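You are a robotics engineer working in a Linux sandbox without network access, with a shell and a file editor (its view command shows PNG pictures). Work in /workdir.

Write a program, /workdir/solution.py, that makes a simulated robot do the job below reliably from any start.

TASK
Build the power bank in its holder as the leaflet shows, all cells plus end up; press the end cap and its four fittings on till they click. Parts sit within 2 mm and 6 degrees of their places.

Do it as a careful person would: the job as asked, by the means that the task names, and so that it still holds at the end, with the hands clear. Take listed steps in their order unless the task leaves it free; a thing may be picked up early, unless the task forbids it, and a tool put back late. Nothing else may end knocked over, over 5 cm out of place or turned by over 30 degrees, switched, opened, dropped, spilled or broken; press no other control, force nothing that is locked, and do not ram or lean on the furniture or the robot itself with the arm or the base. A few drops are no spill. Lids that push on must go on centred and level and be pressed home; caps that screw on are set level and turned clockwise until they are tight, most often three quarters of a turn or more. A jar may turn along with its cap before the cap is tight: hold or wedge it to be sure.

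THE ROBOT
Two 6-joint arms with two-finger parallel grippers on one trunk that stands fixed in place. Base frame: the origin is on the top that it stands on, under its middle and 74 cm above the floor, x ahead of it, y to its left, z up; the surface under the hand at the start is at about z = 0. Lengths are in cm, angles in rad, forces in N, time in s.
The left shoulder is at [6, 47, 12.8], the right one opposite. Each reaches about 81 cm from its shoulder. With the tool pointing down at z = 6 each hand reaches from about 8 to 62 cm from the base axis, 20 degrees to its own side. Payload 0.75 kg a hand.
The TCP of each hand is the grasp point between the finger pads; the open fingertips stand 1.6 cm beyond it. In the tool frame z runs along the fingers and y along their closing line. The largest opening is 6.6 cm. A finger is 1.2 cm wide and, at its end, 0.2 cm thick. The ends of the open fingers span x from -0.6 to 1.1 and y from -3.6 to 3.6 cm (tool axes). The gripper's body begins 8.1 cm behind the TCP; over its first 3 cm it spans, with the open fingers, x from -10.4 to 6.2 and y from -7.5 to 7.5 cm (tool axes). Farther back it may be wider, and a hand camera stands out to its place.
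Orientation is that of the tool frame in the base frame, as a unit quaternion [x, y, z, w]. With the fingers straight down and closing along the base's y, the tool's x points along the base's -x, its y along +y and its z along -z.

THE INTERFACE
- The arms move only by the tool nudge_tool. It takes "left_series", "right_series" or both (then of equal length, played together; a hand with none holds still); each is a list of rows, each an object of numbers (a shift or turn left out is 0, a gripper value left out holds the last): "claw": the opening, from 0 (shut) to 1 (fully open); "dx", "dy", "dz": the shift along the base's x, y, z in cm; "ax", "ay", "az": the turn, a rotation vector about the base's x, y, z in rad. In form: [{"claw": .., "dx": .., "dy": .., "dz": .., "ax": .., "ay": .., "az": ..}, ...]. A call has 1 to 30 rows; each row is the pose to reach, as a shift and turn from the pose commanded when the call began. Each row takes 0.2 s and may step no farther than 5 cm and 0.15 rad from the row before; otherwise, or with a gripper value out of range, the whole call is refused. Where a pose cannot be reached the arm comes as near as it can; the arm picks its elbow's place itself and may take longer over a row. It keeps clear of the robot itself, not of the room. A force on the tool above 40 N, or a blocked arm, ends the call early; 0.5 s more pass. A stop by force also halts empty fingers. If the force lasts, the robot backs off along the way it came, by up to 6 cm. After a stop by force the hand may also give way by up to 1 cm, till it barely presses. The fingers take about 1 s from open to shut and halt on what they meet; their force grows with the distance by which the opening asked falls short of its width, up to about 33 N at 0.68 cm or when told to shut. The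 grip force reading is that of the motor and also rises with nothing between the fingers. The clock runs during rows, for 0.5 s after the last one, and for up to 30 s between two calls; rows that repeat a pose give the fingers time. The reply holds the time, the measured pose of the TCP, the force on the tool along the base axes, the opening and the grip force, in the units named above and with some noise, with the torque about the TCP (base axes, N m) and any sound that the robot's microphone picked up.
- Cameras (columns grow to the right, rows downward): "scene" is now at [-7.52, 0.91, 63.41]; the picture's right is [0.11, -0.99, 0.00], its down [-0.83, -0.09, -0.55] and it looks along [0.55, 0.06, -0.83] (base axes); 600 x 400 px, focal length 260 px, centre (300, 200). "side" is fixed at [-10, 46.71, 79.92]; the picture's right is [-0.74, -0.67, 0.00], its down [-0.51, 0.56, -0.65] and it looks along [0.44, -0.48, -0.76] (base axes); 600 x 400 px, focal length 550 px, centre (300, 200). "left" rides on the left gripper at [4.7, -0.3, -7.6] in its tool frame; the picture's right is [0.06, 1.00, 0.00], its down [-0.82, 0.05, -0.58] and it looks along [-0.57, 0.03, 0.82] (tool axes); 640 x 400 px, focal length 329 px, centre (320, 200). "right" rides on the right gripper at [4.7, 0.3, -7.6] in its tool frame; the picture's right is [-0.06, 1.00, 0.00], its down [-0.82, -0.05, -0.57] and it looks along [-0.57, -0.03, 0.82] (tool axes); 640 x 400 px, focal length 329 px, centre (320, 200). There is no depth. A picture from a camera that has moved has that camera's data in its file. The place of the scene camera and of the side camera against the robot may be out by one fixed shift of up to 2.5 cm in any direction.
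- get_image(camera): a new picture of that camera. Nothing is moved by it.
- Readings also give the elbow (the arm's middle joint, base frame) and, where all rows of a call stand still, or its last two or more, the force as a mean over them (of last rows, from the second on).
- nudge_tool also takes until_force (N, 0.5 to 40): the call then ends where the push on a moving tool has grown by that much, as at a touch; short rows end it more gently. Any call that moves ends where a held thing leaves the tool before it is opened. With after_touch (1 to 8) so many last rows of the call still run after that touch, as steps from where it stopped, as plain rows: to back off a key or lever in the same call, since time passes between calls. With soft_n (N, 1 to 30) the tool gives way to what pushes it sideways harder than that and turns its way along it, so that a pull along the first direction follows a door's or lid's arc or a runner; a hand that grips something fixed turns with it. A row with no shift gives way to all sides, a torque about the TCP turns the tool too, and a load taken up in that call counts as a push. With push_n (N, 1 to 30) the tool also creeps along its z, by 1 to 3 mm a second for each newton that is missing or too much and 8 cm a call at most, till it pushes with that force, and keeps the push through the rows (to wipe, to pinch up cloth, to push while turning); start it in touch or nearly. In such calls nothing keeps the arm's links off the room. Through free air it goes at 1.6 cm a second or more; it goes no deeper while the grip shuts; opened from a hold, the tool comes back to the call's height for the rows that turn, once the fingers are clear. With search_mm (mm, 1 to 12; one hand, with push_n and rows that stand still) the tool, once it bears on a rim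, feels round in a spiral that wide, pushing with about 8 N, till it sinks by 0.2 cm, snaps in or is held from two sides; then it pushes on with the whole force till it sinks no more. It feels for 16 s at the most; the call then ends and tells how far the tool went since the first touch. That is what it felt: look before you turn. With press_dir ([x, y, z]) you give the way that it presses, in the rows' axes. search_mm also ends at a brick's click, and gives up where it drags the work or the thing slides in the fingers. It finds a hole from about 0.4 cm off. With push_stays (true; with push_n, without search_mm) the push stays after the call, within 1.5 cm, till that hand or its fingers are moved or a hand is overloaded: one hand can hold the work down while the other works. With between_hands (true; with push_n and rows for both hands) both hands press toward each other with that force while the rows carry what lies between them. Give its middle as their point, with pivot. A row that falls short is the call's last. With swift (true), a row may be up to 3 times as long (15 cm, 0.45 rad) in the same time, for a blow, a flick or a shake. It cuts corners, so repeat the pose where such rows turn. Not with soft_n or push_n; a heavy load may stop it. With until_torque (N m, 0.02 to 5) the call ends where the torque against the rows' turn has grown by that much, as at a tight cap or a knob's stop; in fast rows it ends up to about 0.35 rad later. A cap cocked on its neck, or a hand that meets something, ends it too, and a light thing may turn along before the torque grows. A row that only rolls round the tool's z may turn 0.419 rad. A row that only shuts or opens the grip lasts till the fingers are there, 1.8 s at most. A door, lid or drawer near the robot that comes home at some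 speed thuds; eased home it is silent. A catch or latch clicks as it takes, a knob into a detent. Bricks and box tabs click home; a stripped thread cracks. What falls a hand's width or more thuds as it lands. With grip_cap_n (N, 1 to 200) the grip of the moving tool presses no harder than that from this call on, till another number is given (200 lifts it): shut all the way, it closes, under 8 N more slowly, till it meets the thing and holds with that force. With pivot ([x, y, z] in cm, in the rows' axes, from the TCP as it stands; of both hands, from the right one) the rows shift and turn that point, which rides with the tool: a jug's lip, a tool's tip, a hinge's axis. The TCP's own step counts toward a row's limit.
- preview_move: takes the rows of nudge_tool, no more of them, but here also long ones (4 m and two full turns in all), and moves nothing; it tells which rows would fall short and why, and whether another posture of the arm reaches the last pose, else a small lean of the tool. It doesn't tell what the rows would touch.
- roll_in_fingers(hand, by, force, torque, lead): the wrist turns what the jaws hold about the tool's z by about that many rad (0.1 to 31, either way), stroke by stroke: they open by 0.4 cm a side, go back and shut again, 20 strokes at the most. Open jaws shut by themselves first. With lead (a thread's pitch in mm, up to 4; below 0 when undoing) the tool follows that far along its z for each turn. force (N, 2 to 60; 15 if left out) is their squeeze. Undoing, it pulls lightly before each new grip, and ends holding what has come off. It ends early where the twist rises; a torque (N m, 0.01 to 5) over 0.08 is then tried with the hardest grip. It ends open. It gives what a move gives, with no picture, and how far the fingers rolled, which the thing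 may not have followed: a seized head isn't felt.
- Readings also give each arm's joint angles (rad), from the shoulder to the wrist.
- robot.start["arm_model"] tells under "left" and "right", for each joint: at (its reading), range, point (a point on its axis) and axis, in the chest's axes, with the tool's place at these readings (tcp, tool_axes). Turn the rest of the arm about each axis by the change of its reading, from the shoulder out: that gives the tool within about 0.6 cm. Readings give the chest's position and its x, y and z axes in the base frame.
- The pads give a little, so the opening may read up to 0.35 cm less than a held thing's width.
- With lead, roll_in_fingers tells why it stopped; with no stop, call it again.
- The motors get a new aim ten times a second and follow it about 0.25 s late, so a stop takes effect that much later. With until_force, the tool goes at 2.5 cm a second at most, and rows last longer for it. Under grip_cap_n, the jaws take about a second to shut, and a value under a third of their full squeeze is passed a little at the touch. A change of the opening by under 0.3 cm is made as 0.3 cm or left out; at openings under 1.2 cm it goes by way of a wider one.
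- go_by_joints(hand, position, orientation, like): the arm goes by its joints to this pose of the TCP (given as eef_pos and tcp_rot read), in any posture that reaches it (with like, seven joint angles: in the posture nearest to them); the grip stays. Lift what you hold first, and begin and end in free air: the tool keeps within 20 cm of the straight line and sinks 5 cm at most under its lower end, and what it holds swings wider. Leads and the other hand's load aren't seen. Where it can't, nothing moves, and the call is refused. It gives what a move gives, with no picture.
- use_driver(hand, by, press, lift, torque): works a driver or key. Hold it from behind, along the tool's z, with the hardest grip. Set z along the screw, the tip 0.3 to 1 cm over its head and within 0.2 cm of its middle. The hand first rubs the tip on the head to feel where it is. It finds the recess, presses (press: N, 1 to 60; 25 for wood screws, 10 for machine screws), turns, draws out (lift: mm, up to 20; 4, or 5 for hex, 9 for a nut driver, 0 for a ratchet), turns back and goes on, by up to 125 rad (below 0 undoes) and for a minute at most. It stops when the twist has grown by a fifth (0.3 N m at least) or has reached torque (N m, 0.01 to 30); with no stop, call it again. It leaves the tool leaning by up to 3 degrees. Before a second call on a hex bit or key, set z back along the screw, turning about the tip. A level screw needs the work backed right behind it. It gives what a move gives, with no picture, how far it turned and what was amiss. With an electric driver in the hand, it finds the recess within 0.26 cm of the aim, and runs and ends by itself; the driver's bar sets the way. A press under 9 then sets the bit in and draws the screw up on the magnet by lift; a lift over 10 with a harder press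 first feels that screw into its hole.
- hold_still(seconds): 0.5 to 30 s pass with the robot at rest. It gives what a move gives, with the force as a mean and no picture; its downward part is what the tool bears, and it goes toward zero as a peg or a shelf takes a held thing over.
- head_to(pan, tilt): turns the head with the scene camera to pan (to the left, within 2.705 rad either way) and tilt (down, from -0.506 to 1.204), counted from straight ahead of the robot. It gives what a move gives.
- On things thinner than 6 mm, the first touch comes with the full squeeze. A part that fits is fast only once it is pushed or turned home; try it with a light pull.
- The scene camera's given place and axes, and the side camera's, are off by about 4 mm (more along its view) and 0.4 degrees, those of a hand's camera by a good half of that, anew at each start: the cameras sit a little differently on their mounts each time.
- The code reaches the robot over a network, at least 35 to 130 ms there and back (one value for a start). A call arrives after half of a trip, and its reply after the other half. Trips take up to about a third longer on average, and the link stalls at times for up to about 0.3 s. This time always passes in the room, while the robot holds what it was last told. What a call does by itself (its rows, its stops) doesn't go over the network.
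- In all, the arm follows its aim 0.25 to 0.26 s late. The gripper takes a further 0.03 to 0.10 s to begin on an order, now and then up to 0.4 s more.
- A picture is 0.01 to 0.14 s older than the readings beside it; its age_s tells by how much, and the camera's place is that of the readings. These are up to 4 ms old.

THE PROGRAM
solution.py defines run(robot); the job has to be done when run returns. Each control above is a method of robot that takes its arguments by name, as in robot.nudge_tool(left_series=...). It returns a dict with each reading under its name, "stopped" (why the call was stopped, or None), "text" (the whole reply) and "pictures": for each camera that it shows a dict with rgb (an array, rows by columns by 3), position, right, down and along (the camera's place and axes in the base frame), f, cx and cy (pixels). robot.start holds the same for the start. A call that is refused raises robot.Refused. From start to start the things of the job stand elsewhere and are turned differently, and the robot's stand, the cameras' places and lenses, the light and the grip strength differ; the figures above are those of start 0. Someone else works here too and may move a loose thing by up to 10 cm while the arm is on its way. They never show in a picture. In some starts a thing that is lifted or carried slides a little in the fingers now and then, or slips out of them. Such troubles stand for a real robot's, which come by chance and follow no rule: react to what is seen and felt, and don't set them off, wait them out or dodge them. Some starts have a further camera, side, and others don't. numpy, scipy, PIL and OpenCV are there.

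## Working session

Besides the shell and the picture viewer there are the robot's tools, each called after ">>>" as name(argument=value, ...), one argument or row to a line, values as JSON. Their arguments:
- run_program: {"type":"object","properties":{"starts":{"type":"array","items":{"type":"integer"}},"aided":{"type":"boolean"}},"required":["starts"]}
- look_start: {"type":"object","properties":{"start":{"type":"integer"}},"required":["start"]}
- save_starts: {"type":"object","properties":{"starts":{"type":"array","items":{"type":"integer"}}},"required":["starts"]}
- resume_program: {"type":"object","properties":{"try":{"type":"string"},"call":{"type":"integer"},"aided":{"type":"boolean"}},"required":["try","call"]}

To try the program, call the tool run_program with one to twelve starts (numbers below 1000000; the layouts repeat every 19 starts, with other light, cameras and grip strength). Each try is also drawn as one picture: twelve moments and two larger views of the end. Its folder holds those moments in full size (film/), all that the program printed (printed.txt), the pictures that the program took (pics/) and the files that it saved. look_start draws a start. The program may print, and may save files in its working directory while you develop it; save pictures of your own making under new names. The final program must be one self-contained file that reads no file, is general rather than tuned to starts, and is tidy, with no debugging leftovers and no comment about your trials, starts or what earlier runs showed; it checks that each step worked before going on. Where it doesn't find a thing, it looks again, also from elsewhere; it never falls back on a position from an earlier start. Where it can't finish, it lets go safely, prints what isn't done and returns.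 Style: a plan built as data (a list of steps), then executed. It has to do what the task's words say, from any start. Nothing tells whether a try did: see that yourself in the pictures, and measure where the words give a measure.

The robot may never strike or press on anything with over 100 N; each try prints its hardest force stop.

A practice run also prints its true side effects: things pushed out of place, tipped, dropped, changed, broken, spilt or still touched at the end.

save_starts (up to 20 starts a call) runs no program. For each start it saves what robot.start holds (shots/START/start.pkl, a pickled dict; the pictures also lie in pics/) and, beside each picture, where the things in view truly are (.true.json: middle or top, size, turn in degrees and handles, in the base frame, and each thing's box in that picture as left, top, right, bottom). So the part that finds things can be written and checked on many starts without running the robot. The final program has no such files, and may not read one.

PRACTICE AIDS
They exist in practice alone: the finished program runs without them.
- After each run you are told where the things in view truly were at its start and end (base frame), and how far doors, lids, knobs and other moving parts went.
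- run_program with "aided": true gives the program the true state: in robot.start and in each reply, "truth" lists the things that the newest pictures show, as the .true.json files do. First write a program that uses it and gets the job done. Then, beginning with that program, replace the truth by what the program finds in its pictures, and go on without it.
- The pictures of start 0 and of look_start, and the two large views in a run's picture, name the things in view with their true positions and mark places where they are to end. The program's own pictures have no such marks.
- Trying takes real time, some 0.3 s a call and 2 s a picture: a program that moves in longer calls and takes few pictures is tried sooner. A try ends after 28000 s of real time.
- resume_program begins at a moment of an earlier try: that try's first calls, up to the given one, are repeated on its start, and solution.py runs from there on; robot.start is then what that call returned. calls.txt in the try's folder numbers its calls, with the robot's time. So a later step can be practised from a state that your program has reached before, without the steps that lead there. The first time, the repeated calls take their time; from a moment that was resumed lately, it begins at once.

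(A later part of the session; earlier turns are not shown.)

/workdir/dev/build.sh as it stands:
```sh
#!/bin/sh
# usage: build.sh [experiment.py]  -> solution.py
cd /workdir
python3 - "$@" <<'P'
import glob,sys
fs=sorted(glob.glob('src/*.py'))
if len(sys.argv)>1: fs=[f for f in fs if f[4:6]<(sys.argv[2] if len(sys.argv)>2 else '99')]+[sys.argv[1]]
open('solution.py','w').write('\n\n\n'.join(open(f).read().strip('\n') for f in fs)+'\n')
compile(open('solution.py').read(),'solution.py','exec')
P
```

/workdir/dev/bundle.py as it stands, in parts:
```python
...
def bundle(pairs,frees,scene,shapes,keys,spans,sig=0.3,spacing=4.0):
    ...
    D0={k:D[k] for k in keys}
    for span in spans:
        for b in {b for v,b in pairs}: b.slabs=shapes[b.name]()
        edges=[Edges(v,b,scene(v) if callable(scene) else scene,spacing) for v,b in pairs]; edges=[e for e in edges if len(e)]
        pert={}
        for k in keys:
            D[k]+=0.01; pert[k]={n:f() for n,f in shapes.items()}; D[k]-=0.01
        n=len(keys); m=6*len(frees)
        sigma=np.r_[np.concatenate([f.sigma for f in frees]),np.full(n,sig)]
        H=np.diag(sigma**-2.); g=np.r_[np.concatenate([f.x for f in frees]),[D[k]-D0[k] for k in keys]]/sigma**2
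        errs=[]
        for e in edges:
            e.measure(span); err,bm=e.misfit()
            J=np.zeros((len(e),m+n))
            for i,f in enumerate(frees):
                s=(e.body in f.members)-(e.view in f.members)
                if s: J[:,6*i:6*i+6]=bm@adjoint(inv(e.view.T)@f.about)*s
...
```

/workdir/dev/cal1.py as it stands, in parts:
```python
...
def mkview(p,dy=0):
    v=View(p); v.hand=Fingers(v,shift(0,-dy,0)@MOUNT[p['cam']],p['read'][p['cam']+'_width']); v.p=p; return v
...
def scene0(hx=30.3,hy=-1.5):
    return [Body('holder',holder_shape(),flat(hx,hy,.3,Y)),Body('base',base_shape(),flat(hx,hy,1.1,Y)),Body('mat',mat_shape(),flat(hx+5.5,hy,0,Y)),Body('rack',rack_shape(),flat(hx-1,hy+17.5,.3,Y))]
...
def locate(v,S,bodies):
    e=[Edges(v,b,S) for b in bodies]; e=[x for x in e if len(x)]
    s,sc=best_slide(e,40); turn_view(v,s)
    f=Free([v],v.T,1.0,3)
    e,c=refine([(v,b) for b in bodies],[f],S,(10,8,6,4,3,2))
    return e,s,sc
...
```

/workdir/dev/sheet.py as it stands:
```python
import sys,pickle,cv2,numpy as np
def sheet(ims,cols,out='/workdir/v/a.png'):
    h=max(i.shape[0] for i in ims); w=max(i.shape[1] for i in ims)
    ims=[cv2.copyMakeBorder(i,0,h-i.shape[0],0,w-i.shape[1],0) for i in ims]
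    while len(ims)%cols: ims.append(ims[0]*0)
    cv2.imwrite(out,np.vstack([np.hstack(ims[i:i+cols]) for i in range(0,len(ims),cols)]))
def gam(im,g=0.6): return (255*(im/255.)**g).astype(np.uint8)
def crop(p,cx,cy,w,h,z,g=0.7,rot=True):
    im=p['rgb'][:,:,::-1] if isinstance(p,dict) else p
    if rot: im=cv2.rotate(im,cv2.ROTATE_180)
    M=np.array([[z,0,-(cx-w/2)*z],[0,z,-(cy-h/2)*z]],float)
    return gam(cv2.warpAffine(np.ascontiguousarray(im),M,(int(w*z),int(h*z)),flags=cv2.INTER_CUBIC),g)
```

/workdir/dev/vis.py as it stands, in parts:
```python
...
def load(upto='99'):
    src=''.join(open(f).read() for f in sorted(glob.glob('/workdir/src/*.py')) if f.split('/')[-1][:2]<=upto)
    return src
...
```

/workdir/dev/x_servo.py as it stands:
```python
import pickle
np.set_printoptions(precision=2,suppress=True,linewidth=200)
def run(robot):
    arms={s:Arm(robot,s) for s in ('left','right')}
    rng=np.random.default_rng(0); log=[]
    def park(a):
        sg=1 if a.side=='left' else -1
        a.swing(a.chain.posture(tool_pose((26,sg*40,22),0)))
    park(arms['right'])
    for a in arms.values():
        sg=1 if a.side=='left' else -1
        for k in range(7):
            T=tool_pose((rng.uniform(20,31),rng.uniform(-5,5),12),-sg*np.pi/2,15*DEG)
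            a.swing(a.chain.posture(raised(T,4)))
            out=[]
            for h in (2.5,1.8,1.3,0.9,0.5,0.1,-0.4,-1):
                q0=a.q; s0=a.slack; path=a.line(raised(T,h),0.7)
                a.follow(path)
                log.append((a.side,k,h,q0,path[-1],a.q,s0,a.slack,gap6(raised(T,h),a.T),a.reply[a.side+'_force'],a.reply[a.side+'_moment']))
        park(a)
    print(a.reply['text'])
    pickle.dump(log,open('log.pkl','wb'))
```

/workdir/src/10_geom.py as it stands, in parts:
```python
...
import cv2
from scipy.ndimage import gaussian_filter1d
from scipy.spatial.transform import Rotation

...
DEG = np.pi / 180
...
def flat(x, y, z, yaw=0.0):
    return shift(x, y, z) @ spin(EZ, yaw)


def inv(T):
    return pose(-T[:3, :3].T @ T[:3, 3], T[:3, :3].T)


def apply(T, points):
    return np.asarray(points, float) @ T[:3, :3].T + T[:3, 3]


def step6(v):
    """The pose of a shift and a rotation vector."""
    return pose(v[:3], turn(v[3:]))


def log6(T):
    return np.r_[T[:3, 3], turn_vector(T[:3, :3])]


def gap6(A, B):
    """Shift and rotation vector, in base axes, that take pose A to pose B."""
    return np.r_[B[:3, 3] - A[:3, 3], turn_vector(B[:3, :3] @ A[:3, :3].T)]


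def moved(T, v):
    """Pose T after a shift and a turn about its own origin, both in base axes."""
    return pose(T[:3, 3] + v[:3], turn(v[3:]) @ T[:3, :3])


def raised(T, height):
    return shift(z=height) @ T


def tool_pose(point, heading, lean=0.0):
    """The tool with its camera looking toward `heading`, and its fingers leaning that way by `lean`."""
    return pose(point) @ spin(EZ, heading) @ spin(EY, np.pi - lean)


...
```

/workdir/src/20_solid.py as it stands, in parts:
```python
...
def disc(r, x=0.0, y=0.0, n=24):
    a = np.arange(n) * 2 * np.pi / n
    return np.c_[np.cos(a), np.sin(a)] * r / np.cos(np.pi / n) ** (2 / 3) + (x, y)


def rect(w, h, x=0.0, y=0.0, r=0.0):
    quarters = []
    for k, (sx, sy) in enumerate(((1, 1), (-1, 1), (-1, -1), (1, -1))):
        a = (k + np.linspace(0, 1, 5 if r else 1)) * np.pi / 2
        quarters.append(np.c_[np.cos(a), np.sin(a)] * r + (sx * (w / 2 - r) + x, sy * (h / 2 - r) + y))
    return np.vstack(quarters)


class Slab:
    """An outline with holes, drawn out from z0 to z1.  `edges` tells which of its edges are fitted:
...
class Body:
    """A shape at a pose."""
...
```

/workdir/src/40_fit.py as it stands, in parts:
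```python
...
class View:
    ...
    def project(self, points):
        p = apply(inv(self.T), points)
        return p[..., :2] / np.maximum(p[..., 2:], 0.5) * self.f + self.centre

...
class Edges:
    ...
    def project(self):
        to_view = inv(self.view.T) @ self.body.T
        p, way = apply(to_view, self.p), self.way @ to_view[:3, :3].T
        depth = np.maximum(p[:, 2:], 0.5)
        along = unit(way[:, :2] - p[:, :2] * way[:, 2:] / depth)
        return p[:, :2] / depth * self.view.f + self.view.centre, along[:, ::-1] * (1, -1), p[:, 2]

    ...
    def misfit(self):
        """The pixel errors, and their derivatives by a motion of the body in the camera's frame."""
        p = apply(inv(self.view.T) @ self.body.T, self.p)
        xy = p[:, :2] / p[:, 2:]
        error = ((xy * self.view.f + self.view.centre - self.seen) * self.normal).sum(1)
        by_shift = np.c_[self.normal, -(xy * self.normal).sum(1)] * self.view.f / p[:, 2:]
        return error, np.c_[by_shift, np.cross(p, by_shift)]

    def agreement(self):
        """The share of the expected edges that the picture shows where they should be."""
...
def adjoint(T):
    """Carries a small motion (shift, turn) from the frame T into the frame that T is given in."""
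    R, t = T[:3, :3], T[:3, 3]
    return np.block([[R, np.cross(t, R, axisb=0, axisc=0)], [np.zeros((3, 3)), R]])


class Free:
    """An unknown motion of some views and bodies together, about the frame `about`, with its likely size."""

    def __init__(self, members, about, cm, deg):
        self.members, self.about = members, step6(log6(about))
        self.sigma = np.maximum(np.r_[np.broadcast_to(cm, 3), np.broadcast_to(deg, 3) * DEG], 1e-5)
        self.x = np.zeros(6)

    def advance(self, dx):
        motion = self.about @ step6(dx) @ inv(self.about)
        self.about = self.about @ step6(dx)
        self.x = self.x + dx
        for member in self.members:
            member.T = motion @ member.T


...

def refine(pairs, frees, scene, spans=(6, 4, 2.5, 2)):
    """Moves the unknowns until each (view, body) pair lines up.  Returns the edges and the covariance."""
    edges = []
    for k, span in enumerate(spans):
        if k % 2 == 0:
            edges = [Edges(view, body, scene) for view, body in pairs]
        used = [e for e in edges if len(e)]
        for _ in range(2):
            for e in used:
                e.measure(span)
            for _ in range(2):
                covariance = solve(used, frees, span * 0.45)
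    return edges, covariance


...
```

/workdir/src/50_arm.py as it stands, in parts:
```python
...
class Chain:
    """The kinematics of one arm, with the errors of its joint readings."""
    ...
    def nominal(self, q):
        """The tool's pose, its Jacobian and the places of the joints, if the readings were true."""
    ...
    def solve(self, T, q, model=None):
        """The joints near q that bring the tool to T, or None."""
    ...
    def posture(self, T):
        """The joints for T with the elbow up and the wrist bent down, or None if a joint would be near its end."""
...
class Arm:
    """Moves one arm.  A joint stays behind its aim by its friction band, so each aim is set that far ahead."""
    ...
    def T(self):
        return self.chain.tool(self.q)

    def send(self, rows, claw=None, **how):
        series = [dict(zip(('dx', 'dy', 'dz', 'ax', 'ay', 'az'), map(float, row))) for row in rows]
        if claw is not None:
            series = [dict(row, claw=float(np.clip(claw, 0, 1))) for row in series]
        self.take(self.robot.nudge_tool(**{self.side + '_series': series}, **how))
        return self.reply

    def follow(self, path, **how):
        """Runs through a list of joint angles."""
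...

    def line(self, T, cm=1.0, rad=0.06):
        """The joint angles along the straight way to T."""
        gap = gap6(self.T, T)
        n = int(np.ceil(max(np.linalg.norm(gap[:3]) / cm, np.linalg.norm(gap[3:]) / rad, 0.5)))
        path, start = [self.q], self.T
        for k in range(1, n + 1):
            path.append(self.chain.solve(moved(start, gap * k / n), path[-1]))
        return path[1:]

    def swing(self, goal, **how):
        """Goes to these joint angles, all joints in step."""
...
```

```bash
cd /workdir; cat > dev/an4.py <<'E'
from vis import *
exec(load('50'))
np.set_printoptions(precision=1,suppress=True,linewidth=200)
L=pickle.load(open(sys.argv[1]+'/log.pkl','rb'))
class R: start=pickle.load(open('/workdir/shots/0/start.pkl','rb'))
a=Arm(R,'right')
for k in sys.argv[2:]:
    o=L[k]; print(k); T=o[0][2]; q0=o[0][1]; j0=np.array(o[0][5])[Chain.JOINTS]; qa=q0
    for i,x in enumerate(o):
        if i: T=moved(T,x[0]); qa=a.chain.solve(T,qa,a.chain.nominal)
        tau=a.chain.nominal(x[1])[1].T@np.r_[np.array(x[3])/100,x[4]]
        print('  aim',(qa-q0)*1e3,' joints',(np.array(x[5])[Chain.JOINTS]-j0)*1e3,' ik',(x[1]-q0)*1e3,'tau*10',tau*10)
E
python3 dev/an4.py runs/012_start0 same desc.4 "desc.4 s 2rows" "desc.4 s hold"
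```

```text
same
  aim [0. 0. 0. 0. 0. 0.]  joints [0. 0. 0. 0. 0. 0.]  ik [0. 0. 0. 0. 0. 0.] tau*10 [ -8.7 -10.8 -45.7  -1.4 -28.5  -0.2]
  aim [-0.  0. -0.  0.  0. -0.]  joints [ 0. -2.  1.  0.  0. -1.]  ik [ 0.2 -2.5  3.   0.4  1.4  0.1] tau*10 [ -3.3  -7.8 -45.    0.4 -29.5  -0.4]
  aim [-0.  0. -0.  0.  0. -0.]  joints [ 0. -3.  3.  0.  0. -1.]  ik [ 0.3 -4.5  4.  -0.1  0.5  0.4] tau*10 [ -6.8 -10.6 -46.8  -0.4 -29.6  -0.5]
  aim [-0.  0. -0.  0.  0. -0.]  joints [ 0. -3.  3.  1. -4. -3.]  ik [ 0.8 -5.5  4.4 -0.8 -3.  -0.5] tau*10 [ -2.2 -11.4 -43.9   1.  -26.7  -0.5]
  aim [-0.  0. -0.  0.  0. -0.]  joints [ 0. -5.  0.  0. -2. -1.]  ik [-0.4 -5.3 -0.8  0.8 -0.2 -1.6] tau*10 [ -6.2 -17.3 -41.2   0.  -22.3   0.4]
  aim [-0.  0. -0.  0.  0. -0.]  joints [ 0. -5.  3.  0. -2.  0.]  ik [ 0.  -7.5  6.4  1.2 -3.2 -0.5] tau*10 [ -5.9 -11.3 -44.3  -0.4 -27.1  -0.4]
  aim [-0.  0. -0. -0.  0. -0.]  joints [ 0. -7.  3.  1. -2. -5.]  ik [ 1.2 -7.6  3.9 -1.  -0.2 -1.2] tau*10 [  2.8 -13.  -42.1   3.3 -24.6   0.3]
  aim [-0.  0. -0. -0.  0. -0.]  joints [ 0. -7.  3.  1.  0. -3.]  ik [ 0.7 -8.   2.8 -1.1  1.  -0. ] tau*10 [  1.4 -11.8 -41.2   2.3 -24.3  -0.2]
  aim [-0.  0. -0. -0.  0. -0.]  joints [ 0. -7.  1.  0.  1.  0.]  ik [  0.5 -10.2   4.4   0.3  -0.8   2.1] tau*10 [ -3.   -7.4 -38.2   0.7 -24.1  -0.1]
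  aim [-0.  0. -0. -0.  0. -0.]  joints [ 0. -9.  3.  1. -2. -3.]  ik [ 0.5 -9.7  4.4  1.  -0.9 -3.8] tau*10 [  1.2 -15.1 -41.9   2.3 -23.5  -0.1]
  aim [-0.  0. -0. -0.  0. -0.]  joints [ 0. -9.  3.  1.  0. -1.]  ik [  0.7 -10.5   4.6   0.6  -0.5  -0.6] tau*10 [ -4.6 -18.8 -44.7  -0.2 -24.3  -0.7]
  aim [-0.  0. -0. -0.  0. -0.]  joints [ 0. -9.  1.  1.  1. -1.]  ik [ -0.2 -10.7   2.4   2.8   1.5  -1.7] tau*10 [ -3.7 -13.  -39.3   0.2 -22.6  -0.1]
desc.4
  aim [0. 0. 0. 0. 0. 0.]  joints [0. 0. 0. 0. 0. 0.]  ik [0. 0. 0. 0. 0. 0.] tau*10 [ -2.5 -27.6 -24.7  -0.2  -4.9  -0.2]
  aim [  0.    2.4   9.7   0.7 -12.   -1.9]  joints [  1.   0.  12.   2. -14.  -2.]  ik [  0.4  -0.3  14.    0.3 -15.5  -1.6] tau*10 [ -2.6 -25.2 -25.7  -0.1  -6.8  -0.2]
  aim [  0.    5.   19.2   1.5 -24.   -3.7]  joints [  1.   1.  26.   2. -28.  -4.]  ik [ -0.3  -0.4  27.9   3.1 -29.7  -2.4] tau*10 [ -2.6 -28.3 -28.1   0.5  -7.2   0. ]
  aim [  0.    7.8  28.4   2.3 -35.8  -5.6]  joints [  1.   3.  35.   4. -40.  -7.]  ik [  0.7   2.2  36.2   1.8 -40.   -5.2] tau*10 [  1.9 -23.6 -21.8   1.5  -4.1  -0.1]
  aim [  0.   10.7  37.4   3.1 -47.7  -7.5]  joints [  1.   7.  45.   4. -54.  -9.]  ik [  1.1   5.1  46.8   2.6 -53.5  -7. ] tau*10 [  0.5 -23.6 -19.9   0.8  -2.7  -0.2]
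  aim [  0.   13.8  46.2   3.9 -59.4  -9.4]  joints [  1.   8.  54.   6. -65. -11.]  ik [  0.7   7.7  55.8   3.5 -64.9  -9.2] tau*10 [ -1.6 -26.9 -26.7   0.7  -6.5  -0. ]
  aim [  0.   17.   54.8   4.7 -71.1 -11.3]  joints [  1.  10.  63.   6. -75. -12.]  ik [  0.5  10.9  63.5   4.4 -75.6 -11.2] tau*10 [ -0.2 -22.6 -21.9   0.5  -4.7  -0.2]
  aim [  0.   20.4  63.2   5.6 -82.7 -13.2]  joints [  1.  15.  68.   7. -86. -14.]  ik [  0.8  15.1  70.5   5.1 -86.7 -12.7] tau*10 [  1.4 -25.9 -25.    1.6  -5.7  -0.1]
  aim [  0.   23.9  71.4   6.5 -94.2 -15.2]  joints [  1.  19.  77.   7. -98. -16.]  ik [  1.1  19.4  77.    5.9 -97.5 -14.1] tau*10 [ -0.  -30.8 -30.5   1.2  -7.8  -0.5]
  aim [   0.    27.5   79.3    7.4 -105.7  -17.1]  joints [   1.   24.   82.    7. -108.  -16.]  ik [   0.8   24.8   81.9    6.8 -107.6  -16.2] tau*10 [ -2.4 -22.7 -21.2  -0.1  -4.1  -0.3]
  aim [   0.    31.3   87.1    8.4 -117.1  -19.1]  joints [   1.   29.   91.    9. -121.  -19.]  ik [   1.5   28.1   92.1    7.8 -121.1  -17.8] tau*10 [ -0.1 -26.5 -23.3   1.1  -4.2  -0.1]
  aim [   0.    35.3   94.6    9.4 -128.5  -21.1]  joints [   1.   29.  101.    9. -133.  -21.]  ik [   2.    29.5  101.7    8.6 -132.1  -19.1] tau*10 [ -1.3 -22.8 -21.2   0.3  -4.   -0.2]
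desc.4 s 2rows
  aim [0. 0. 0. 0. 0. 0.]  joints [0. 0. 0. 0. 0. 0.]  ik [0. 0. 0. 0. 0. 0.] tau*10 [ -3.1 -20.8 -32.3   0.3 -13.5  -0.3]
  aim [ -0.8   3.3   8.4   1.4 -11.2  -4.7]  joints [  0.   0.  10.   4. -12. -10.]  ik [  0.2   1.1   8.7   3.2 -11.7  -9.4] tau*10 [  5.1 -25.5 -27.1   3.   -7.4  -0.1]
  aim [ -1.5   6.8  16.5   2.8 -22.3  -9.5]  joints [  0.   2.  12.   5. -21. -16.]  ik [ -0.9   0.6  13.8   7.5 -22.6 -17.2] tau*10 [  3.9 -29.4 -26.5   2.6  -5.4  -0.2]
  aim [ -2.3  10.4  24.4   4.3 -33.3 -14.3]  joints [  0.   3.  23.   5. -35. -17.]  ik [ -0.1   4.6  20.8   5.6 -33.1 -15.9] tau*10 [  3.3 -26.8 -24.8   2.3  -5.2  -0.1]
  aim [ -3.   14.2  32.1   5.7 -44.2 -19.1]  joints [  0.   5.  30.   7. -43. -19.]  ik [ -0.6   5.8  30.1   6.4 -43.5 -18.1] tau*10 [ -1.7 -23.2 -21.2   0.2  -4.    0.1]
  aim [ -3.8  18.1  39.6   7.2 -55.1 -23.9]  joints [ -2.   9.  40.   9. -56. -24.]  ik [ -2.7   9.8  39.6   8.  -56.5 -22.6] tau*10 [  5.8 -26.8 -23.3   3.   -3.8   0.1]
  aim [ -4.5  22.1  46.9   8.8 -65.9 -28.8]  joints [ -2.  16.  45.   9. -66. -24.]  ik [ -3.1  15.7  43.3   8.8 -65.9 -24.7] tau*10 [  2.9 -21.  -21.5   2.   -4.9  -0. ]
  aim [ -5.2  26.3  54.   10.3 -76.6 -33.7]  joints [ -5.  19.  52.  16. -75. -40.]  ik [ -5.2  19.5  52.6  16.6 -74.7 -39.8] tau*10 [  3.4 -28.9 -24.8   2.5  -4.3  -0.3]
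  aim [ -6.   30.7  60.8  11.9 -87.3 -38.6]  joints [ -5.  26.  56.  18. -84. -44.]  ik [ -6.5  26.1  54.5  18.  -83.  -44.3] tau*10 [  2.8 -26.5 -25.2   2.1  -5.5  -0.3]
  aim [ -6.7  35.1  67.5  13.5 -97.9 -43.5]  joints [ -7.  30.  63.  18. -96. -45.]  ik [ -7.6  30.3  62.6  19.  -94.9 -46.1] tau*10 [  3.4 -23.7 -21.8   1.4  -3.9  -0.7]
  aim [  -7.5   39.7   73.9   15.2 -108.4  -48.5]  joints [  -7.   35.   68.   19. -105.  -47.]  ik [  -7.3   34.9   67.1   19.7 -103.8  -47.4] tau*10 [ -0.8 -24.1 -23.9   1.   -5.5  -0.2]
  aim [  -8.2   44.5   80.2   16.8 -118.9  -53.4]  joints [  -7.   35.   80.   19. -119.  -58.]  ik [  -6.7   35.1   80.2   18.9 -120.   -57.3] tau*10 [  1.2 -24.3 -22.4   1.9  -4.5  -0. ]
desc.4 s hold
  aim [0. 0. 0. 0. 0. 0.]  joints [0. 0. 0. 0. 0. 0.]  ik [0. 0. 0. 0. 0. 0.] tau*10 [ -8.7  -8.9 -47.1  -0.6 -30.   -0.2]
  aim [ -0.8   3.3   8.4   1.4 -11.1  -4.8]  joints [  0.  -2.  11.   2. -13.  -5.]  ik [ -0.   -1.4  10.8   2.2 -13.6  -3.8] tau*10 [ -9.1 -11.7 -48.6  -0.6 -30.1   0.3]
  aim [ -1.5   6.8  16.5   2.9 -22.2  -9.7]  joints [  0.  -2.  21.   2. -25.  -7.]  ik [ -0.1  -0.8  20.    2.5 -25.2  -5.5] tau*10 [ -1.2 -11.5 -45.3   1.6 -27.1  -0.3]
  aim [ -2.3  10.4  24.5   4.4 -33.2 -14.6]  joints [  0.  -2.  30.   4. -35.  -9.]  ik [ -1.   -1.8  28.8   5.  -35.2  -8.5] tau*10 [ -0.7  -8.1 -41.6   1.8 -25.8  -0.2]
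  aim [ -3.   14.1  32.2   6.  -44.1 -19.4]  joints [  0.  -2.  33.   5. -42. -21.]  ik [ -0.8  -1.9  32.4   5.8 -41.6 -20.7] tau*10 [ -1.4  -8.2 -31.8   1.2 -18.2  -0.1]
  aim [ -3.8  18.   39.7   7.5 -55.  -24.4]  joints [  0.  -4.  45.   5. -56. -23.]  ik [ -0.6  -2.1  44.8   6.3 -55.7 -22.7] tau*10 [ -0.5  -3.9 -20.9   0.3 -12.   -0.1]
  aim [ -4.5  22.   47.    9.1 -65.8 -29.3]  joints [  0.  -4.  56.   7. -68. -25.]  ik [ -0.3  -2.7  54.5   6.1 -69.  -22.5] tau*10 [ -3.8 -15.8 -34.4   0.1 -16.9  -0.1]
  aim [ -5.3  26.2  54.1  10.7 -76.5 -34.3]  joints [ -2.  -4.  63.   7. -79. -26.]  ik [ -0.7  -4.   64.7   8.3 -81.9 -25.3] tau*10 [  2.1 -16.3 -31.6   2.1 -14.6  -0.2]
  aim [ -6.   30.5  61.   12.4 -87.1 -39.3]  joints [ -2.  -4.  65.  12. -84. -40.]  ik [ -2.   -1.6  63.4  14.8 -82.6 -40.5] tau*10 [  5.1 -20.7 -24.    3.1  -6.7   0.1]
  aim [ -6.8  35.   67.6  14.  -97.7 -44.3]  joints [ -3.  -2.  73.  14. -95. -44.]  ik [ -4.   -2.2  72.8  17.9 -95.3 -46.8] tau*10 [  1.2 -21.  -24.1   1.7  -6.9   0. ]
  aim [  -7.5   39.6   74.1   15.7 -108.2  -49.4]  joints [  -3.   -2.   86.   16. -109.  -47.]  ik [  -4.3   -1.    83.8   19.1 -107.1  -49.4] tau*10 [  5.6 -21.8 -22.4   2.6  -5.   -0.2]
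  aim [  -8.3   44.3   80.4   17.5 -118.6  -54.4]  joints [  -5.    0.   96.   18. -124.  -51.]  ik [  -5.4    1.    94.3   19.9 -123.6  -51.7] tau*10 [ -2.7 -19.6 -21.7   1.3  -5.7   0.3]
```

```bash
cd /workdir
python3 - <<'E'
s=open('/workdir/src/50_arm.py').read()
s=s.replace('''    def line(self, T''','''    def creep(self, T, turning=False, **how):
        """A short step to T, or to its position alone.  The arm ignores tiny turns, so a turn starts with a wiggle."""
        want = gap6(self.T, T) * np.repeat([1, turning], 3)
        J = self.chain.nominal(self.q)[1]
        n = int(np.ceil(np.linalg.norm(want[:3]) / 0.5))
        shares = np.arange(1, n + 1)[:, None] / n
        wiggle = np.zeros((n, 6))
        if turning:
            shares, wiggle = np.vstack([shares[:1] / 2, shares]), np.vstack([wiggle[:1], wiggle])
            wiggle[:-1, 3:] = T[:3, 2] * 0.025
        step = want.copy()
        for _ in range(25):
            rows, slack = shares * step + wiggle, self.slack
            aims = np.linalg.solve(J, rows.T).T
            for change in np.diff(aims, axis=0, prepend=0):
                slack = np.clip(slack + change, -self.band, self.band)
            step += (want - J @ (aims[-1] - slack + self.slack)) * np.repeat([1, turning], 3)
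        before = self.q
        reply = self.send(rows, **how)
        went = self.q - before
        self.slack = np.where((np.abs(went) > 4e-3) & (not turning), np.sign(went) * self.band, slack)
        return reply

    def line(self, T''')
open('/workdir/src/50_arm.py','w').write(s)
s=open('/workdir/dev/x_servo.py').read()
s=s.replace('''for h in (2.5,1.8,1.3,0.9,0.5,0.1,-0.4,-1):''','''for h in (2.8,2.2,1.6,1.1,0.7,0.3,-0.1,-1):''')
s=s.replace('''a.follow(path)''','''a.creep(raised(T,h),h>2)''').replace("    print(a.reply['text'])\n","").replace("rng.uniform(-5,5),12)","rng.uniform(-5,5),9)").replace("raised(T,4)","raised(T,5)").replace("            out=[]\n","            a.follow(a.line(raised(T,3.5)))\n")
open('/workdir/dev/x_servo.py','w').write(s)
E
cat > dev/an3.py <<'E'
import pickle,numpy as np,sys,glob
np.set_printoptions(precision=1,suppress=True,linewidth=200)
for f in sorted(glob.glob(sys.argv[1]+'_start*/log.pkl')):
    L=pickle.load(open(f,'rb'))
    for h in sorted({l[2] for l in L})[::-1]:
        E=np.array([l[8] for l in L if l[2]==h]); print(h,'rms mm',np.sqrt(((E[:,:3]*10)**2).mean(0)).round(2).tolist(),np.sqrt(((E[:,3:]*1e3)**2).mean(0)))
for s,k,h,q0,qd,q1,s0,s1,g,F,M in L:
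    if k in eval(sys.argv[2]): print(s[0],k,'%4.1f'%h,'went',(q1-q0)*1e3,'s',s1*1e3,'err mm',g[:3]*10,g[3:]*1e3)
E
dev/build.sh dev/x_servo.py
```

```text
(no output)
```

>>> run_program(
  starts=[3],
)

```text
start 3: the program ran to its end; ended at 178 s after 145 calls; force stops 0; side effects: none; picture: runs/013_start3/film.png
truly, at the start (base frame, cm): purple cell middle [16.6, 20.2, 3.9], turned -90.0 degrees; purple cell middle [9.8, 8.4, 3.3], turned -138.0 degrees; purple cell middle [7.8, -6.3, 3.3], turned -46.0 degrees; purple cell middle [18.2, 30.7, 3.6], turned -168.0 degrees; purple cell middle [22.0, 16.0, 3.9], turned -90.0 degrees; purple cell middle [22.0, 11.8, 3.9], turned -90.0 degrees; orange cell spacer middle [29.8, 23.5, 1.0], turned -88.0 degrees; contact strip middle [35.8, 23.5, 1.1], turned -92.0 degrees; green charge board middle [29.8, 7.5, 1.4], turned -88.0 degrees; charge gauge middle [35.8, 7.5, 1.3], turned -90.0 degrees; blue aluminium sleeve middle [35.3, -10.1, 3.8], turned 78.0 degrees; white end cap middle [27.8, -21.5, 1.5], turned -90.0 degrees; rubber port cover middle [14.1, -1.3, 0.9], turned 127.0 degrees; rubber port cover middle [13.6, -11.6, 0.9], turned 31.0 degrees; red power button middle [2.9, -16.0, 0.6], turned 97.0 degrees; yellow torch lens middle [-0.2, -16.2, 0.6], turned -71.0 degrees
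truly, at the end (base frame, cm): purple cell middle [16.6, 20.2, 3.9], turned -90.0 degrees; purple cell middle [9.8, 8.4, 3.3], turned -138.0 degrees; purple cell middle [7.8, -6.3, 3.3], turned -46.0 degrees; purple cell middle [18.2, 30.7, 3.6], turned -168.0 degrees; purple cell middle [22.0, 16.0, 3.9], turned -90.0 degrees; purple cell middle [22.0, 11.8, 3.9], turned -90.0 degrees; orange cell spacer middle [29.8, 23.5, 1.0], turned -88.0 degrees; contact strip middle [35.8, 23.5, 1.1], turned -92.0 degrees; green charge board middle [29.8, 7.5, 1.4], turned -88.0 degrees; charge gauge middle [35.8, 7.5, 1.3], turned -90.0 degrees; blue aluminium sleeve middle [35.3, -10.1, 3.8], turned 78.0 degrees; white end cap middle [27.8, -21.5, 1.5], turned -90.0 degrees; rubber port cover middle [14.1, -1.3, 0.9], turned 127.0 degrees; rubber port cover middle [13.6, -11.6, 0.9], turned 31.0 degrees; red power button middle [2.9, -16.0, 0.6], turned 97.0 degrees; yellow torch lens middle [-0.2, -16.2, 0.6], turned -71.0 degrees
```

```bash
cd /workdir; python3 dev/an3.py runs/013 "(1,2)"
```

```text
2.8 rms mm [1.07, 0.59, 3.25] [6.  4.3 3.2]
2.2 rms mm [0.8, 0.88, 1.62] [3.3 4.2 2.7]
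1.6 rms mm [0.76, 0.46, 1.23] [4.1 5.4 4.9]
1.1 rms mm [0.41, 0.44, 0.64] [4.6 6.7 5.9]
0.7 rms mm [0.4, 0.42, 0.81] [5.2 6.9 5.7]
0.3 rms mm [0.43, 0.57, 0.78] [5.4 7.2 6.3]
-0.1 rms mm [0.33, 0.33, 0.65] [5.8 8.1 6.3]
-1 rms mm [0.51, 0.44, 0.6] [6.7 8.6 4.9]
l 1  2.8 went [ -2.1  -1.1  36.5   5.8 -36.8  -6.7] s [-2.2 14.   6.   3.5 -7.   3.5] err mm [-0.3  0.  -0.2] [-6.2  1.8  2.6]
l 1  2.2 went [  1.5   4.2   9.5 -10.9  -8.3  -1.6] s [ 2.2 14.   6.  -3.5 -7.   3.5] err mm [0.6 1.2 0.5] [ 2.2 -7.4 -1.9]
l 1  1.6 went [  1.    6.7   1.3   1.1 -10.4  -1.4] s [ 2.2 14.   6.  -3.4 -7.   3.5] err mm [ 0.4 -0.5  3. ] [-0.4 -7.6 -3.3]
l 1  1.1 went [  2.    2.7  20.9  -1.7 -27.5   2.1] s [ 2.2 14.   6.  -2.7 -7.   2.2] err mm [-0.2 -0.5  0.7] [ -3.4 -10.2  -1.5]
l 1  0.7 went [ -0.9   3.9  10.    0.8 -13.8  -2.2] s [-2.2 14.   6.  -0.7 -7.  -3.5] err mm [ 0.2 -0.3 -0.1] [ -3.4 -10.2  -1.5]
l 1  0.3 went [-0.6  1.3 10.8 -0.4 -9.3 -1.2] s [ 2.2 14.   6.  -1.6 -7.   0.7] err mm [ 0.3  0.9 -0. ] [ -0.6 -10.2  -1.5]
l 1 -0.1 went [  2.2   3.9   5.6  -0.2 -14.1   1.4] s [ 2.2 14.   6.  -1.5 -7.   1.2] err mm [-0.4 -0.4  0.7] [ -4.8 -11.6  -1.3]
l 1 -1.0 went [ -0.7   9.9  17.4   3.5 -23.6  -4. ] s [-2.2 14.   6.   1.1 -7.  -3.5] err mm [-0.6  0.2 -0.3] [-2.  -8.8 -1.7]
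l 2  2.8 went [ -0.1  -0.4  14.6  -5.2 -21.6   3.5] s [ 2.2 14.   6.  -3.5 -7.   3.5] err mm [0.8 0.4 2.4] [-7.8 -5.8 -0.7]
l 2  2.2 went [ -0.2  12.    7.2   7.8 -10.1  -2.5] s [ 2.2 14.   6.   3.5 -7.   3.5] err mm [-0.2 -0.1  0.8] [-3.6  4.4  0.8]
l 2  1.6 went [  1.1   3.7  13.7   0.6 -19.3  -0.5] s [-2.2 14.   6.   3.5 -7.  -3.5] err mm [-0.6 -0.1  1.3] [-4.8  3.2  2.4]
l 2  1.1 went [ -1.4  10.   11.5   2.1 -21.3  -2.6] s [-2.2 14.   6.   3.5 -7.  -3.5] err mm [ 0.3 -0.3 -1.4] [-4.8  3.5  5.2]
l 2  0.7 went [ 0.6  2.4  4.8 -1.7 -6.9  0.3] s [ 2.2 14.   6.   3.1 -7.   0.4] err mm [ 0.3 -0.1  0.1] [-3.4  2.1  5.4]
l 2  0.3 went [  0.1   3.3   8.6   3.5 -12.1  -3.2] s [ 2.2 14.   6.   3.5 -7.  -1.2] err mm [-0.2 -0.1  0.3] [-4.8  3.5  5.2]
l 2 -0.1 went [  0.5   4.    6.2   1.  -10.1  -1.5] s [-2.2 14.   6.   3.5 -7.  -3.5] err mm [-0.4 -0.2  0.8] [-4.8  3.5  5.2]
l 2 -1.0 went [ -1.9  12.   15.7   6.4 -27.1 -11.9] s [-2.2 14.   6.   3.5 -7.  -3.5] err mm [ 0.  -0.1  0.2] [-6.2  4.6  2.2]
r 1  2.8 went [ -1.3   4.7  24.8 -15.3 -25.5   3.8] s [-2.2 14.   6.  -3.5 -7.  -3.5] err mm [ 1.7 -0.4 -0.5] [-0.8 -5.2 -3.5]
r 1  2.2 went [  0.5   3.1  15.    6.3 -15.1  -3.6] s [ 2.2 14.   6.   3.5 -7.  -3.5] err mm [ 0.2 -0.6 -0.4] [-0.8  0.4 -2.8]
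r 1  1.6 went [  1.2   5.2  11.6   1.2 -16.6  -4.3] s [ 2.2 14.   6.   3.5 -7.  -3.5] err mm [-0.3 -0.2 -0.3] [-0.8 -0.  -0. ]
r 1  1.1 went [ 0.   8.2  0.4  1.3 -8.2 -7.2] s [-2.2 14.   6.   3.5 -7.  -3.5] err mm [0.2 1.  0.6] [-0.8 -0.7  5.6]
r 1  0.7 went [  0.7   1.3  14.7   1.  -15.9  -1.8] s [-2.2 14.   6.   3.5 -7.  -3.5] err mm [-0.5  0.4 -0.3] [-0.8 -0.7  5.6]
r 1  0.3 went [ -1.8   1.1   9.5   1.2 -10.3  -3.7] s [-2.2 14.   6.   3.5 -7.  -3.5] err mm [-0.  -0.5  0.4] [-0.8 -0.7  5.6]
r 1 -0.1 went [ -0.1   7.3   4.    0.5 -11.4   1.1] s [ 2.2 14.   6.   3.1 -7.   0.2] err mm [ 0.5  0.2 -0.3] [-0.8 -0.4  2.8]
r 1 -1.0 went [  0.2   4.8  19.8   1.6 -24.6  -0.8] s [ 2.2 14.   6.   3.5 -7.  -3.1] err mm [-0.  -0.6  0.7] [-0.8  0.  -0. ]
r 2  2.8 went [ -2.1  -0.8  22.6   7.7 -19.   -7.2] s [-2.2 14.   6.   3.5 -7.  -3.5] err mm [-1.8 -1.2  1.2] [ 4.8  3.2 -2.4]
r 2  2.2 went [ -3.3   7.    0.7  -6.3 -10.7  -8.9] s [-2.2 14.   6.  -3.5 -7.  -3.5] err mm [ 1.5 -0.6  3.9] [ 5.  -6.2  3.5]
r 2  1.6 went [  2.5  10.2  15.8  -2.7 -29.2   0.7] s [ 2.2 14.   6.  -3.5 -7.   2.1] err mm [1.5 0.5 0.9] [  6.4 -10.4   2.9]
r 2  1.1 went [  4.9   2.7  15.6  -0.9 -20.6   3.3] s [ 2.2 14.   6.  -3.  -7.   2.8] err mm [-0.6  0.7  0.3] [  7.8 -11.8   2.7]
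r 2  0.7 went [ -1.    4.4  11.1   1.8 -15.1  -6.2] s [-2.2 14.   6.  -0.4 -7.  -3.5] err mm [-0.4  0.2 -0.8] [  7.8 -12.1   5.5]
r 2  0.3 went [-0.9  3.   6.3  1.  -9.1 -2.2] s [-2.2 14.   6.   0.5 -7.  -3.5] err mm [-0.1 -0.1  0.1] [  7.8 -12.1   5.5]
r 2 -0.1 went [ 0.8  3.6  4.  -2.3 -7.1  4. ] s [ 2.2 14.   6.   0.  -7.   0.1] err mm [ 0.  -0.1  1.3] [  6.4 -13.2   2.5]
r 2 -1.0 went [  0.6  11.5  22.1   1.4 -35.2  -2. ] s [ 2.2 14.   6.   2.  -7.  -2.8] err mm [-0.2 -0.4 -0.9] [  7.6 -14.4   1. ]
```

```bash
cd /workdir; cat > dev/rect.py <<'E'
from cal1 import *
import json
def truth(n):
    T={}
    for f in sorted(glob.glob(f'/workdir/shots/{n}/pics/*.true.json')):
        for t in json.load(open(f))['things']: T[(t['name'],tuple(t['centre']))]=t
    return list(T.values())
def tb(n,name,k=0):
    t=[t for t in truth(n) if name in t['name']][k]
    return flat(t['centre'][0],t['centre'][1],t['centre'][2]-t['size'][2]/2,t['yaw']*DEG),t['size']
def rectify(v,T,z,x0,x1,y0,y1,s=100,g=0.7,grid=True):
    X,Yy=np.meshgrid(np.arange(x0,x1,1/s),np.arange(y1,y0,-1/s))
    uv=v.project(apply(T,np.stack([X,Yy,X*0+z],-1))).astype(np.float32)
    im=gam(np.clip(cv2.remap(v.rgb,uv[...,0],uv[...,1],cv2.INTER_CUBIC),0,1)[:,:,::-1]*255,g).copy()
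    if grid:
        for x in np.arange(np.ceil(x0*2)/2,x1,.5):
            for y in np.arange(np.ceil(y0*2)/2,y1,.5):
                cv2.circle(im,(int(round((x-x0)*s)),int(round((y1-y)*s))),2 if x%1==0 and y%1==0 else 1,(255,0,255) if x and y else (0,255,255),-1)
    return im
if __name__=='__main__':
    P=pickle.load(open('runs/003_start7/log.pkl','rb'))['pics']; ims=[]
    for i,name,sl,z in ((7,'end cap',[Slab(rect(13.1,2.9,r=.45),.45,1,'white',edges='t')],1.0),(15,'board',[Slab(rect(11.8,2,r=.1),0,.16,'green',edges='t')],.16),(20,'strip',[Slab(rect(11.2,1.1),0,.3,'brown',edges='tb')],.3),(21,'spacer',[Slab(rect(12.6,2.4,r=.2),0,.8,'orange',[disc(.42,x*2.057) for x in np.arange(6)-2.5],edges='thb')],.8)):
        T,sz=tb(7,name); b=Body(name,sl,T); S=scene0(30.3,-1.5)+[b]
        v=mkview(P[i]); e,s,sc=locate(v,S,[b]); print(name,s,sc,e[0].agreement(),gap6(v.read,v.T))
        ims.append(rectify(v,T,z,-7,7,-1.7,1.7,110))
    sheet(ims,1)
E
python3 dev/rect.py; grep -A22 "^7" v/all.txt | head -5
```

```text
end cap [ 2. -7.] 0.8583903855783427 0.9900497512437811 [ 0.45  0.44 -0.44 -0.01  0.   -0.  ]
board [  9.5 -16. ] 0.36574192435352954 0.9361702127659575 [-0.12 -0.19 -0.52 -0.01 -0.07 -0.06]
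strip [ 18.5 -17.5] 0.3855177210105187 0.9330537634160618 [ 2.43  0.25 -3.42  0.05 -0.09 -0.05]
spacer [ -1.  -17.5] 0.34298442576777854 0.937725631768953 [ 0.48 -0.32 -0.83  0.03 -0.02 -0.06]
```

View /workdir/v/a.png

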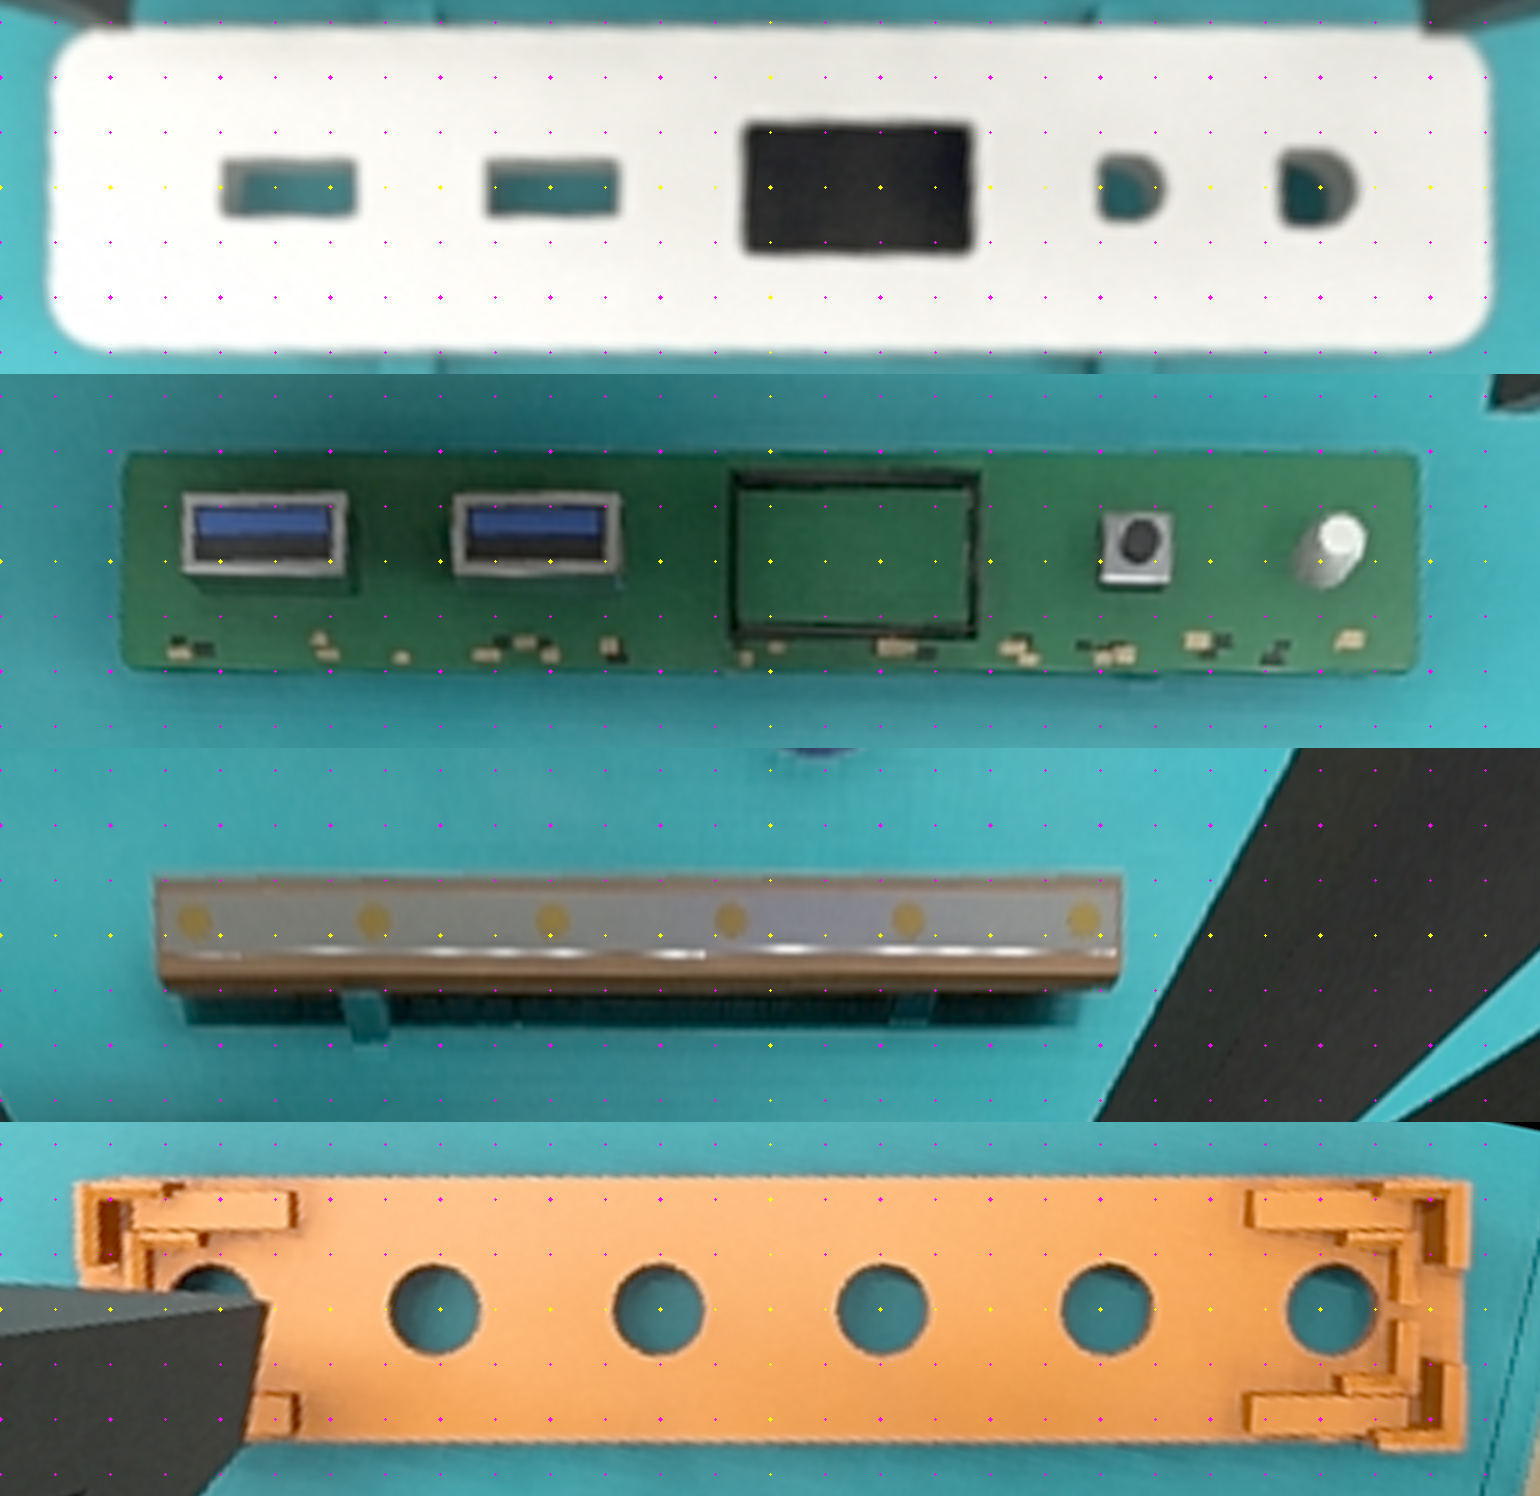

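```bash
cd /workdir; python3 - <<'E'
s=open('/workdir/src/40_fit.py').read()
old=s[s.index('class Free:'):s.index('def refine(')]
new='''def spread(cm, deg):
    """The covariance of a pose that is unsure by these shifts and turns."""
    return np.diag(np.maximum(np.r_[np.broadcast_to(cm, 3), np.broadcast_to(deg, 3) * DEG], 1e-4) ** 2)


class Free:
    """An unknown motion of some views and bodies together, about the frame `about`, with its covariance."""

    def __init__(self, members, about, cov):
        self.members, self.about, self.cov = members, about.copy(), cov
        self.weight, self.x = np.linalg.inv(cov), np.zeros(6)

    def advance(self, dx):
        motion = self.about @ step6(dx) @ inv(self.about)
        self.about = self.about @ step6(dx)
        self.x = self.x + dx
        for member in self.members:
            member.T = tidy(motion @ member.T)


def solve(edges, frees, scale):
    """One robust Gauss-Newton step."""
    H = block_diag(*[f.weight for f in frees])
    g = H @ np.concatenate([f.x for f in frees])
    for e in edges:
        error, by_motion = e.misfit()
        J = np.hstack([by_motion @ adjoint(inv(e.view.T) @ f.about) * ((e.body in f.members) - (e.view in f.members))
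                       for f in frees])
        w = e.sure * e.trust / (1 + (error / scale) ** 2) ** 2 / max(scale, 1.0) ** 2
        H += J.T @ (J * w[:, None])
        g += J.T @ (w * error)
    covariance = np.linalg.inv(H)
    dx = -covariance @ g
    for k, f in enumerate(frees):
        own = slice(6 * k, 6 * k + 6)
        f.advance(dx[own])
        f.cov = covariance[own, own]


'''
s=s.replace(old,new).replace("Returns the edges and the covariance.","Returns the pairs' edges.").replace("covariance = solve(used","solve(used").replace("return edges, covariance","return edges")
open('/workdir/src/40_fit.py','w').write(s)
s=open('/workdir/src/10_geom.py').read()
s=s.replace("from scipy.ndimage import gaussian_filter1d\n","from scipy.linalg import block_diag\nfrom scipy.ndimage import gaussian_filter1d\nfrom scipy.optimize import least_squares\n")
s=s.replace('''def gap6(A, B):''','''def tidy(T):
    return step6(log6(T))


def gap6(A, B):''')
open('/workdir/src/10_geom.py','w').write(s)
E
sed -i 's/f=Free(\[v\],v.T,1.0,3)/f=Free([v],v.T,spread(1.0,3))/; s/e,c=refine/e=refine/' dev/cal1.py
sed -i 's/sigma=np.r_\[np.concatenate(\[f.sigma for f in frees\])/sigma=np.r_[np.concatenate([np.diag(f.weight)**-.5 for f in frees])/' dev/bundle.py
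cat > dev/x_collect.py <<'E'
import pickle
np.set_printoptions(precision=2,suppress=True,linewidth=200)
def run(robot):
    arms={s:Arm(robot,s) for s in ('left','right')}
    pics=[]; things={}
    def note(o):
        for t in o.get('truth') or []: things[(t['name'],tuple(t['centre']))]=t
    note(robot.start)
    def pic(a,tag):
        o=robot.get_image(camera=a.side); p=dict(o['pictures'][a.side]); note(o)
        p.update(cam=a.side,tag=tag,q=a.q,read={k:v for k,v in a.reply.items() if k not in('pictures','text','truth')}); pics.append(p)
    def park(a):
        sg=1 if a.side=='left' else -1
        a.swing(a.chain.posture(tool_pose((24,sg*42,24),0)),claw=1)
    def look(a,pt,dist,head,lean,tag,zmin=10,claw=1,fwd=20):
        for k in range(30):
            T=tool_pose((0,0,0),head,lean*DEG)
            p=np.array(pt)-apply(T,np.array([4.7,0,-7.6])+(dist+k*.5)*np.array([-np.sin(fwd*DEG),0,np.cos(fwd*DEG)]))
            T=tool_pose(p,head,lean*DEG)
            if p[2]>=zmin and apply(T,[(6.2,0,-8.1),(-10.4,0,-8.1)])[:,2].min()>8.5: break
        q=a.chain.posture(T)
        if q is None or apply(T,(0,0,-20))[0]>46 or np.hypot(*apply(T,(0,0,-10))[:2])<15: print('skip',tag,head/DEG,lean); return
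        if a.T[2,3]<10: a.follow(a.line(raised(a.T,11-a.T[2,3]),2))
        if p[2]<10:
            q2=a.chain.posture(raised(T,11-p[2]))
            if q2 is None: return
            a.swing(q2,claw=claw); a.follow(a.line(T,2)+[q]*2)
        else:
            a.swing(q,claw=claw); a.follow([a.q]*(2 if claw==1 else 5),claw=claw)
        pic(a,tag)
    def find(n): return [np.array(t['centre']) for t in things.values() if n in t['name']]
    park(arms['right']); park(arms['left']); note(robot.get_image(camera='scene'))
    hold=find('end cap')[0]+(-7.5,20,0.5)
    for a in arms.values():
        r=np.arctan2(*(hold-a.chain.shoulder)[1::-1]); sg=1 if a.side=='left' else -1
        for dh,lean,d,c in ((0,5,20,1),(50,0,18,1),(100,-10,18,.8),(-40,10,18,1),(-85,-10,18,.6),(0,35,16,1),(-25,20,24,.4),(0,0,30,.2)):
            look(a,hold,d,r+dh*DEG*sg,lean,'holder',claw=c,fwd=20 if c>.7 else 13)
        for n in (('spacer','strip','board','gauge','cell') if sg>0 else ('end cap','sleeve','red','yellow','cover','board')):
            for c in find(n)[:(4 if n=='cell' else 2)]:
                for hd,lean in ((0,5),(-90*sg,5),(-45*sg,35),(45*sg,20)):
                    small=n in('gauge','red','yellow','cover')
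                    near=min(np.linalg.norm(x[:2]-c[:2]) for x in find('cell')+find('sleeve'))
                    look(a,c,11 if small else 15,hd*DEG,lean,n,zmin=4.5 if near>13 else 9.7)
        if a.T[2,3]<10: a.follow(a.line(raised(a.T,11-a.T[2,3]),2))
        park(a)
    a=arms['right']; a.swing(a.chain.posture(tool_pose((32,-12,16),0)))
    a=arms['left']; a.swing(a.chain.posture(tool_pose((32,22,24),-np.pi/2,50*DEG))); pic(a,'gripper')
    a.swing(a.chain.posture(tool_pose((5,24,24),-np.pi*.55,35*DEG))); pic(a,'pole')
    pickle.dump(dict(pics=pics,start={k:v for k,v in robot.start.items() if k!='pictures'},things=list(things.values())),open('log.pkl','wb'))
E
dev/build.sh dev/x_collect.py
```

```text
(no output)
```

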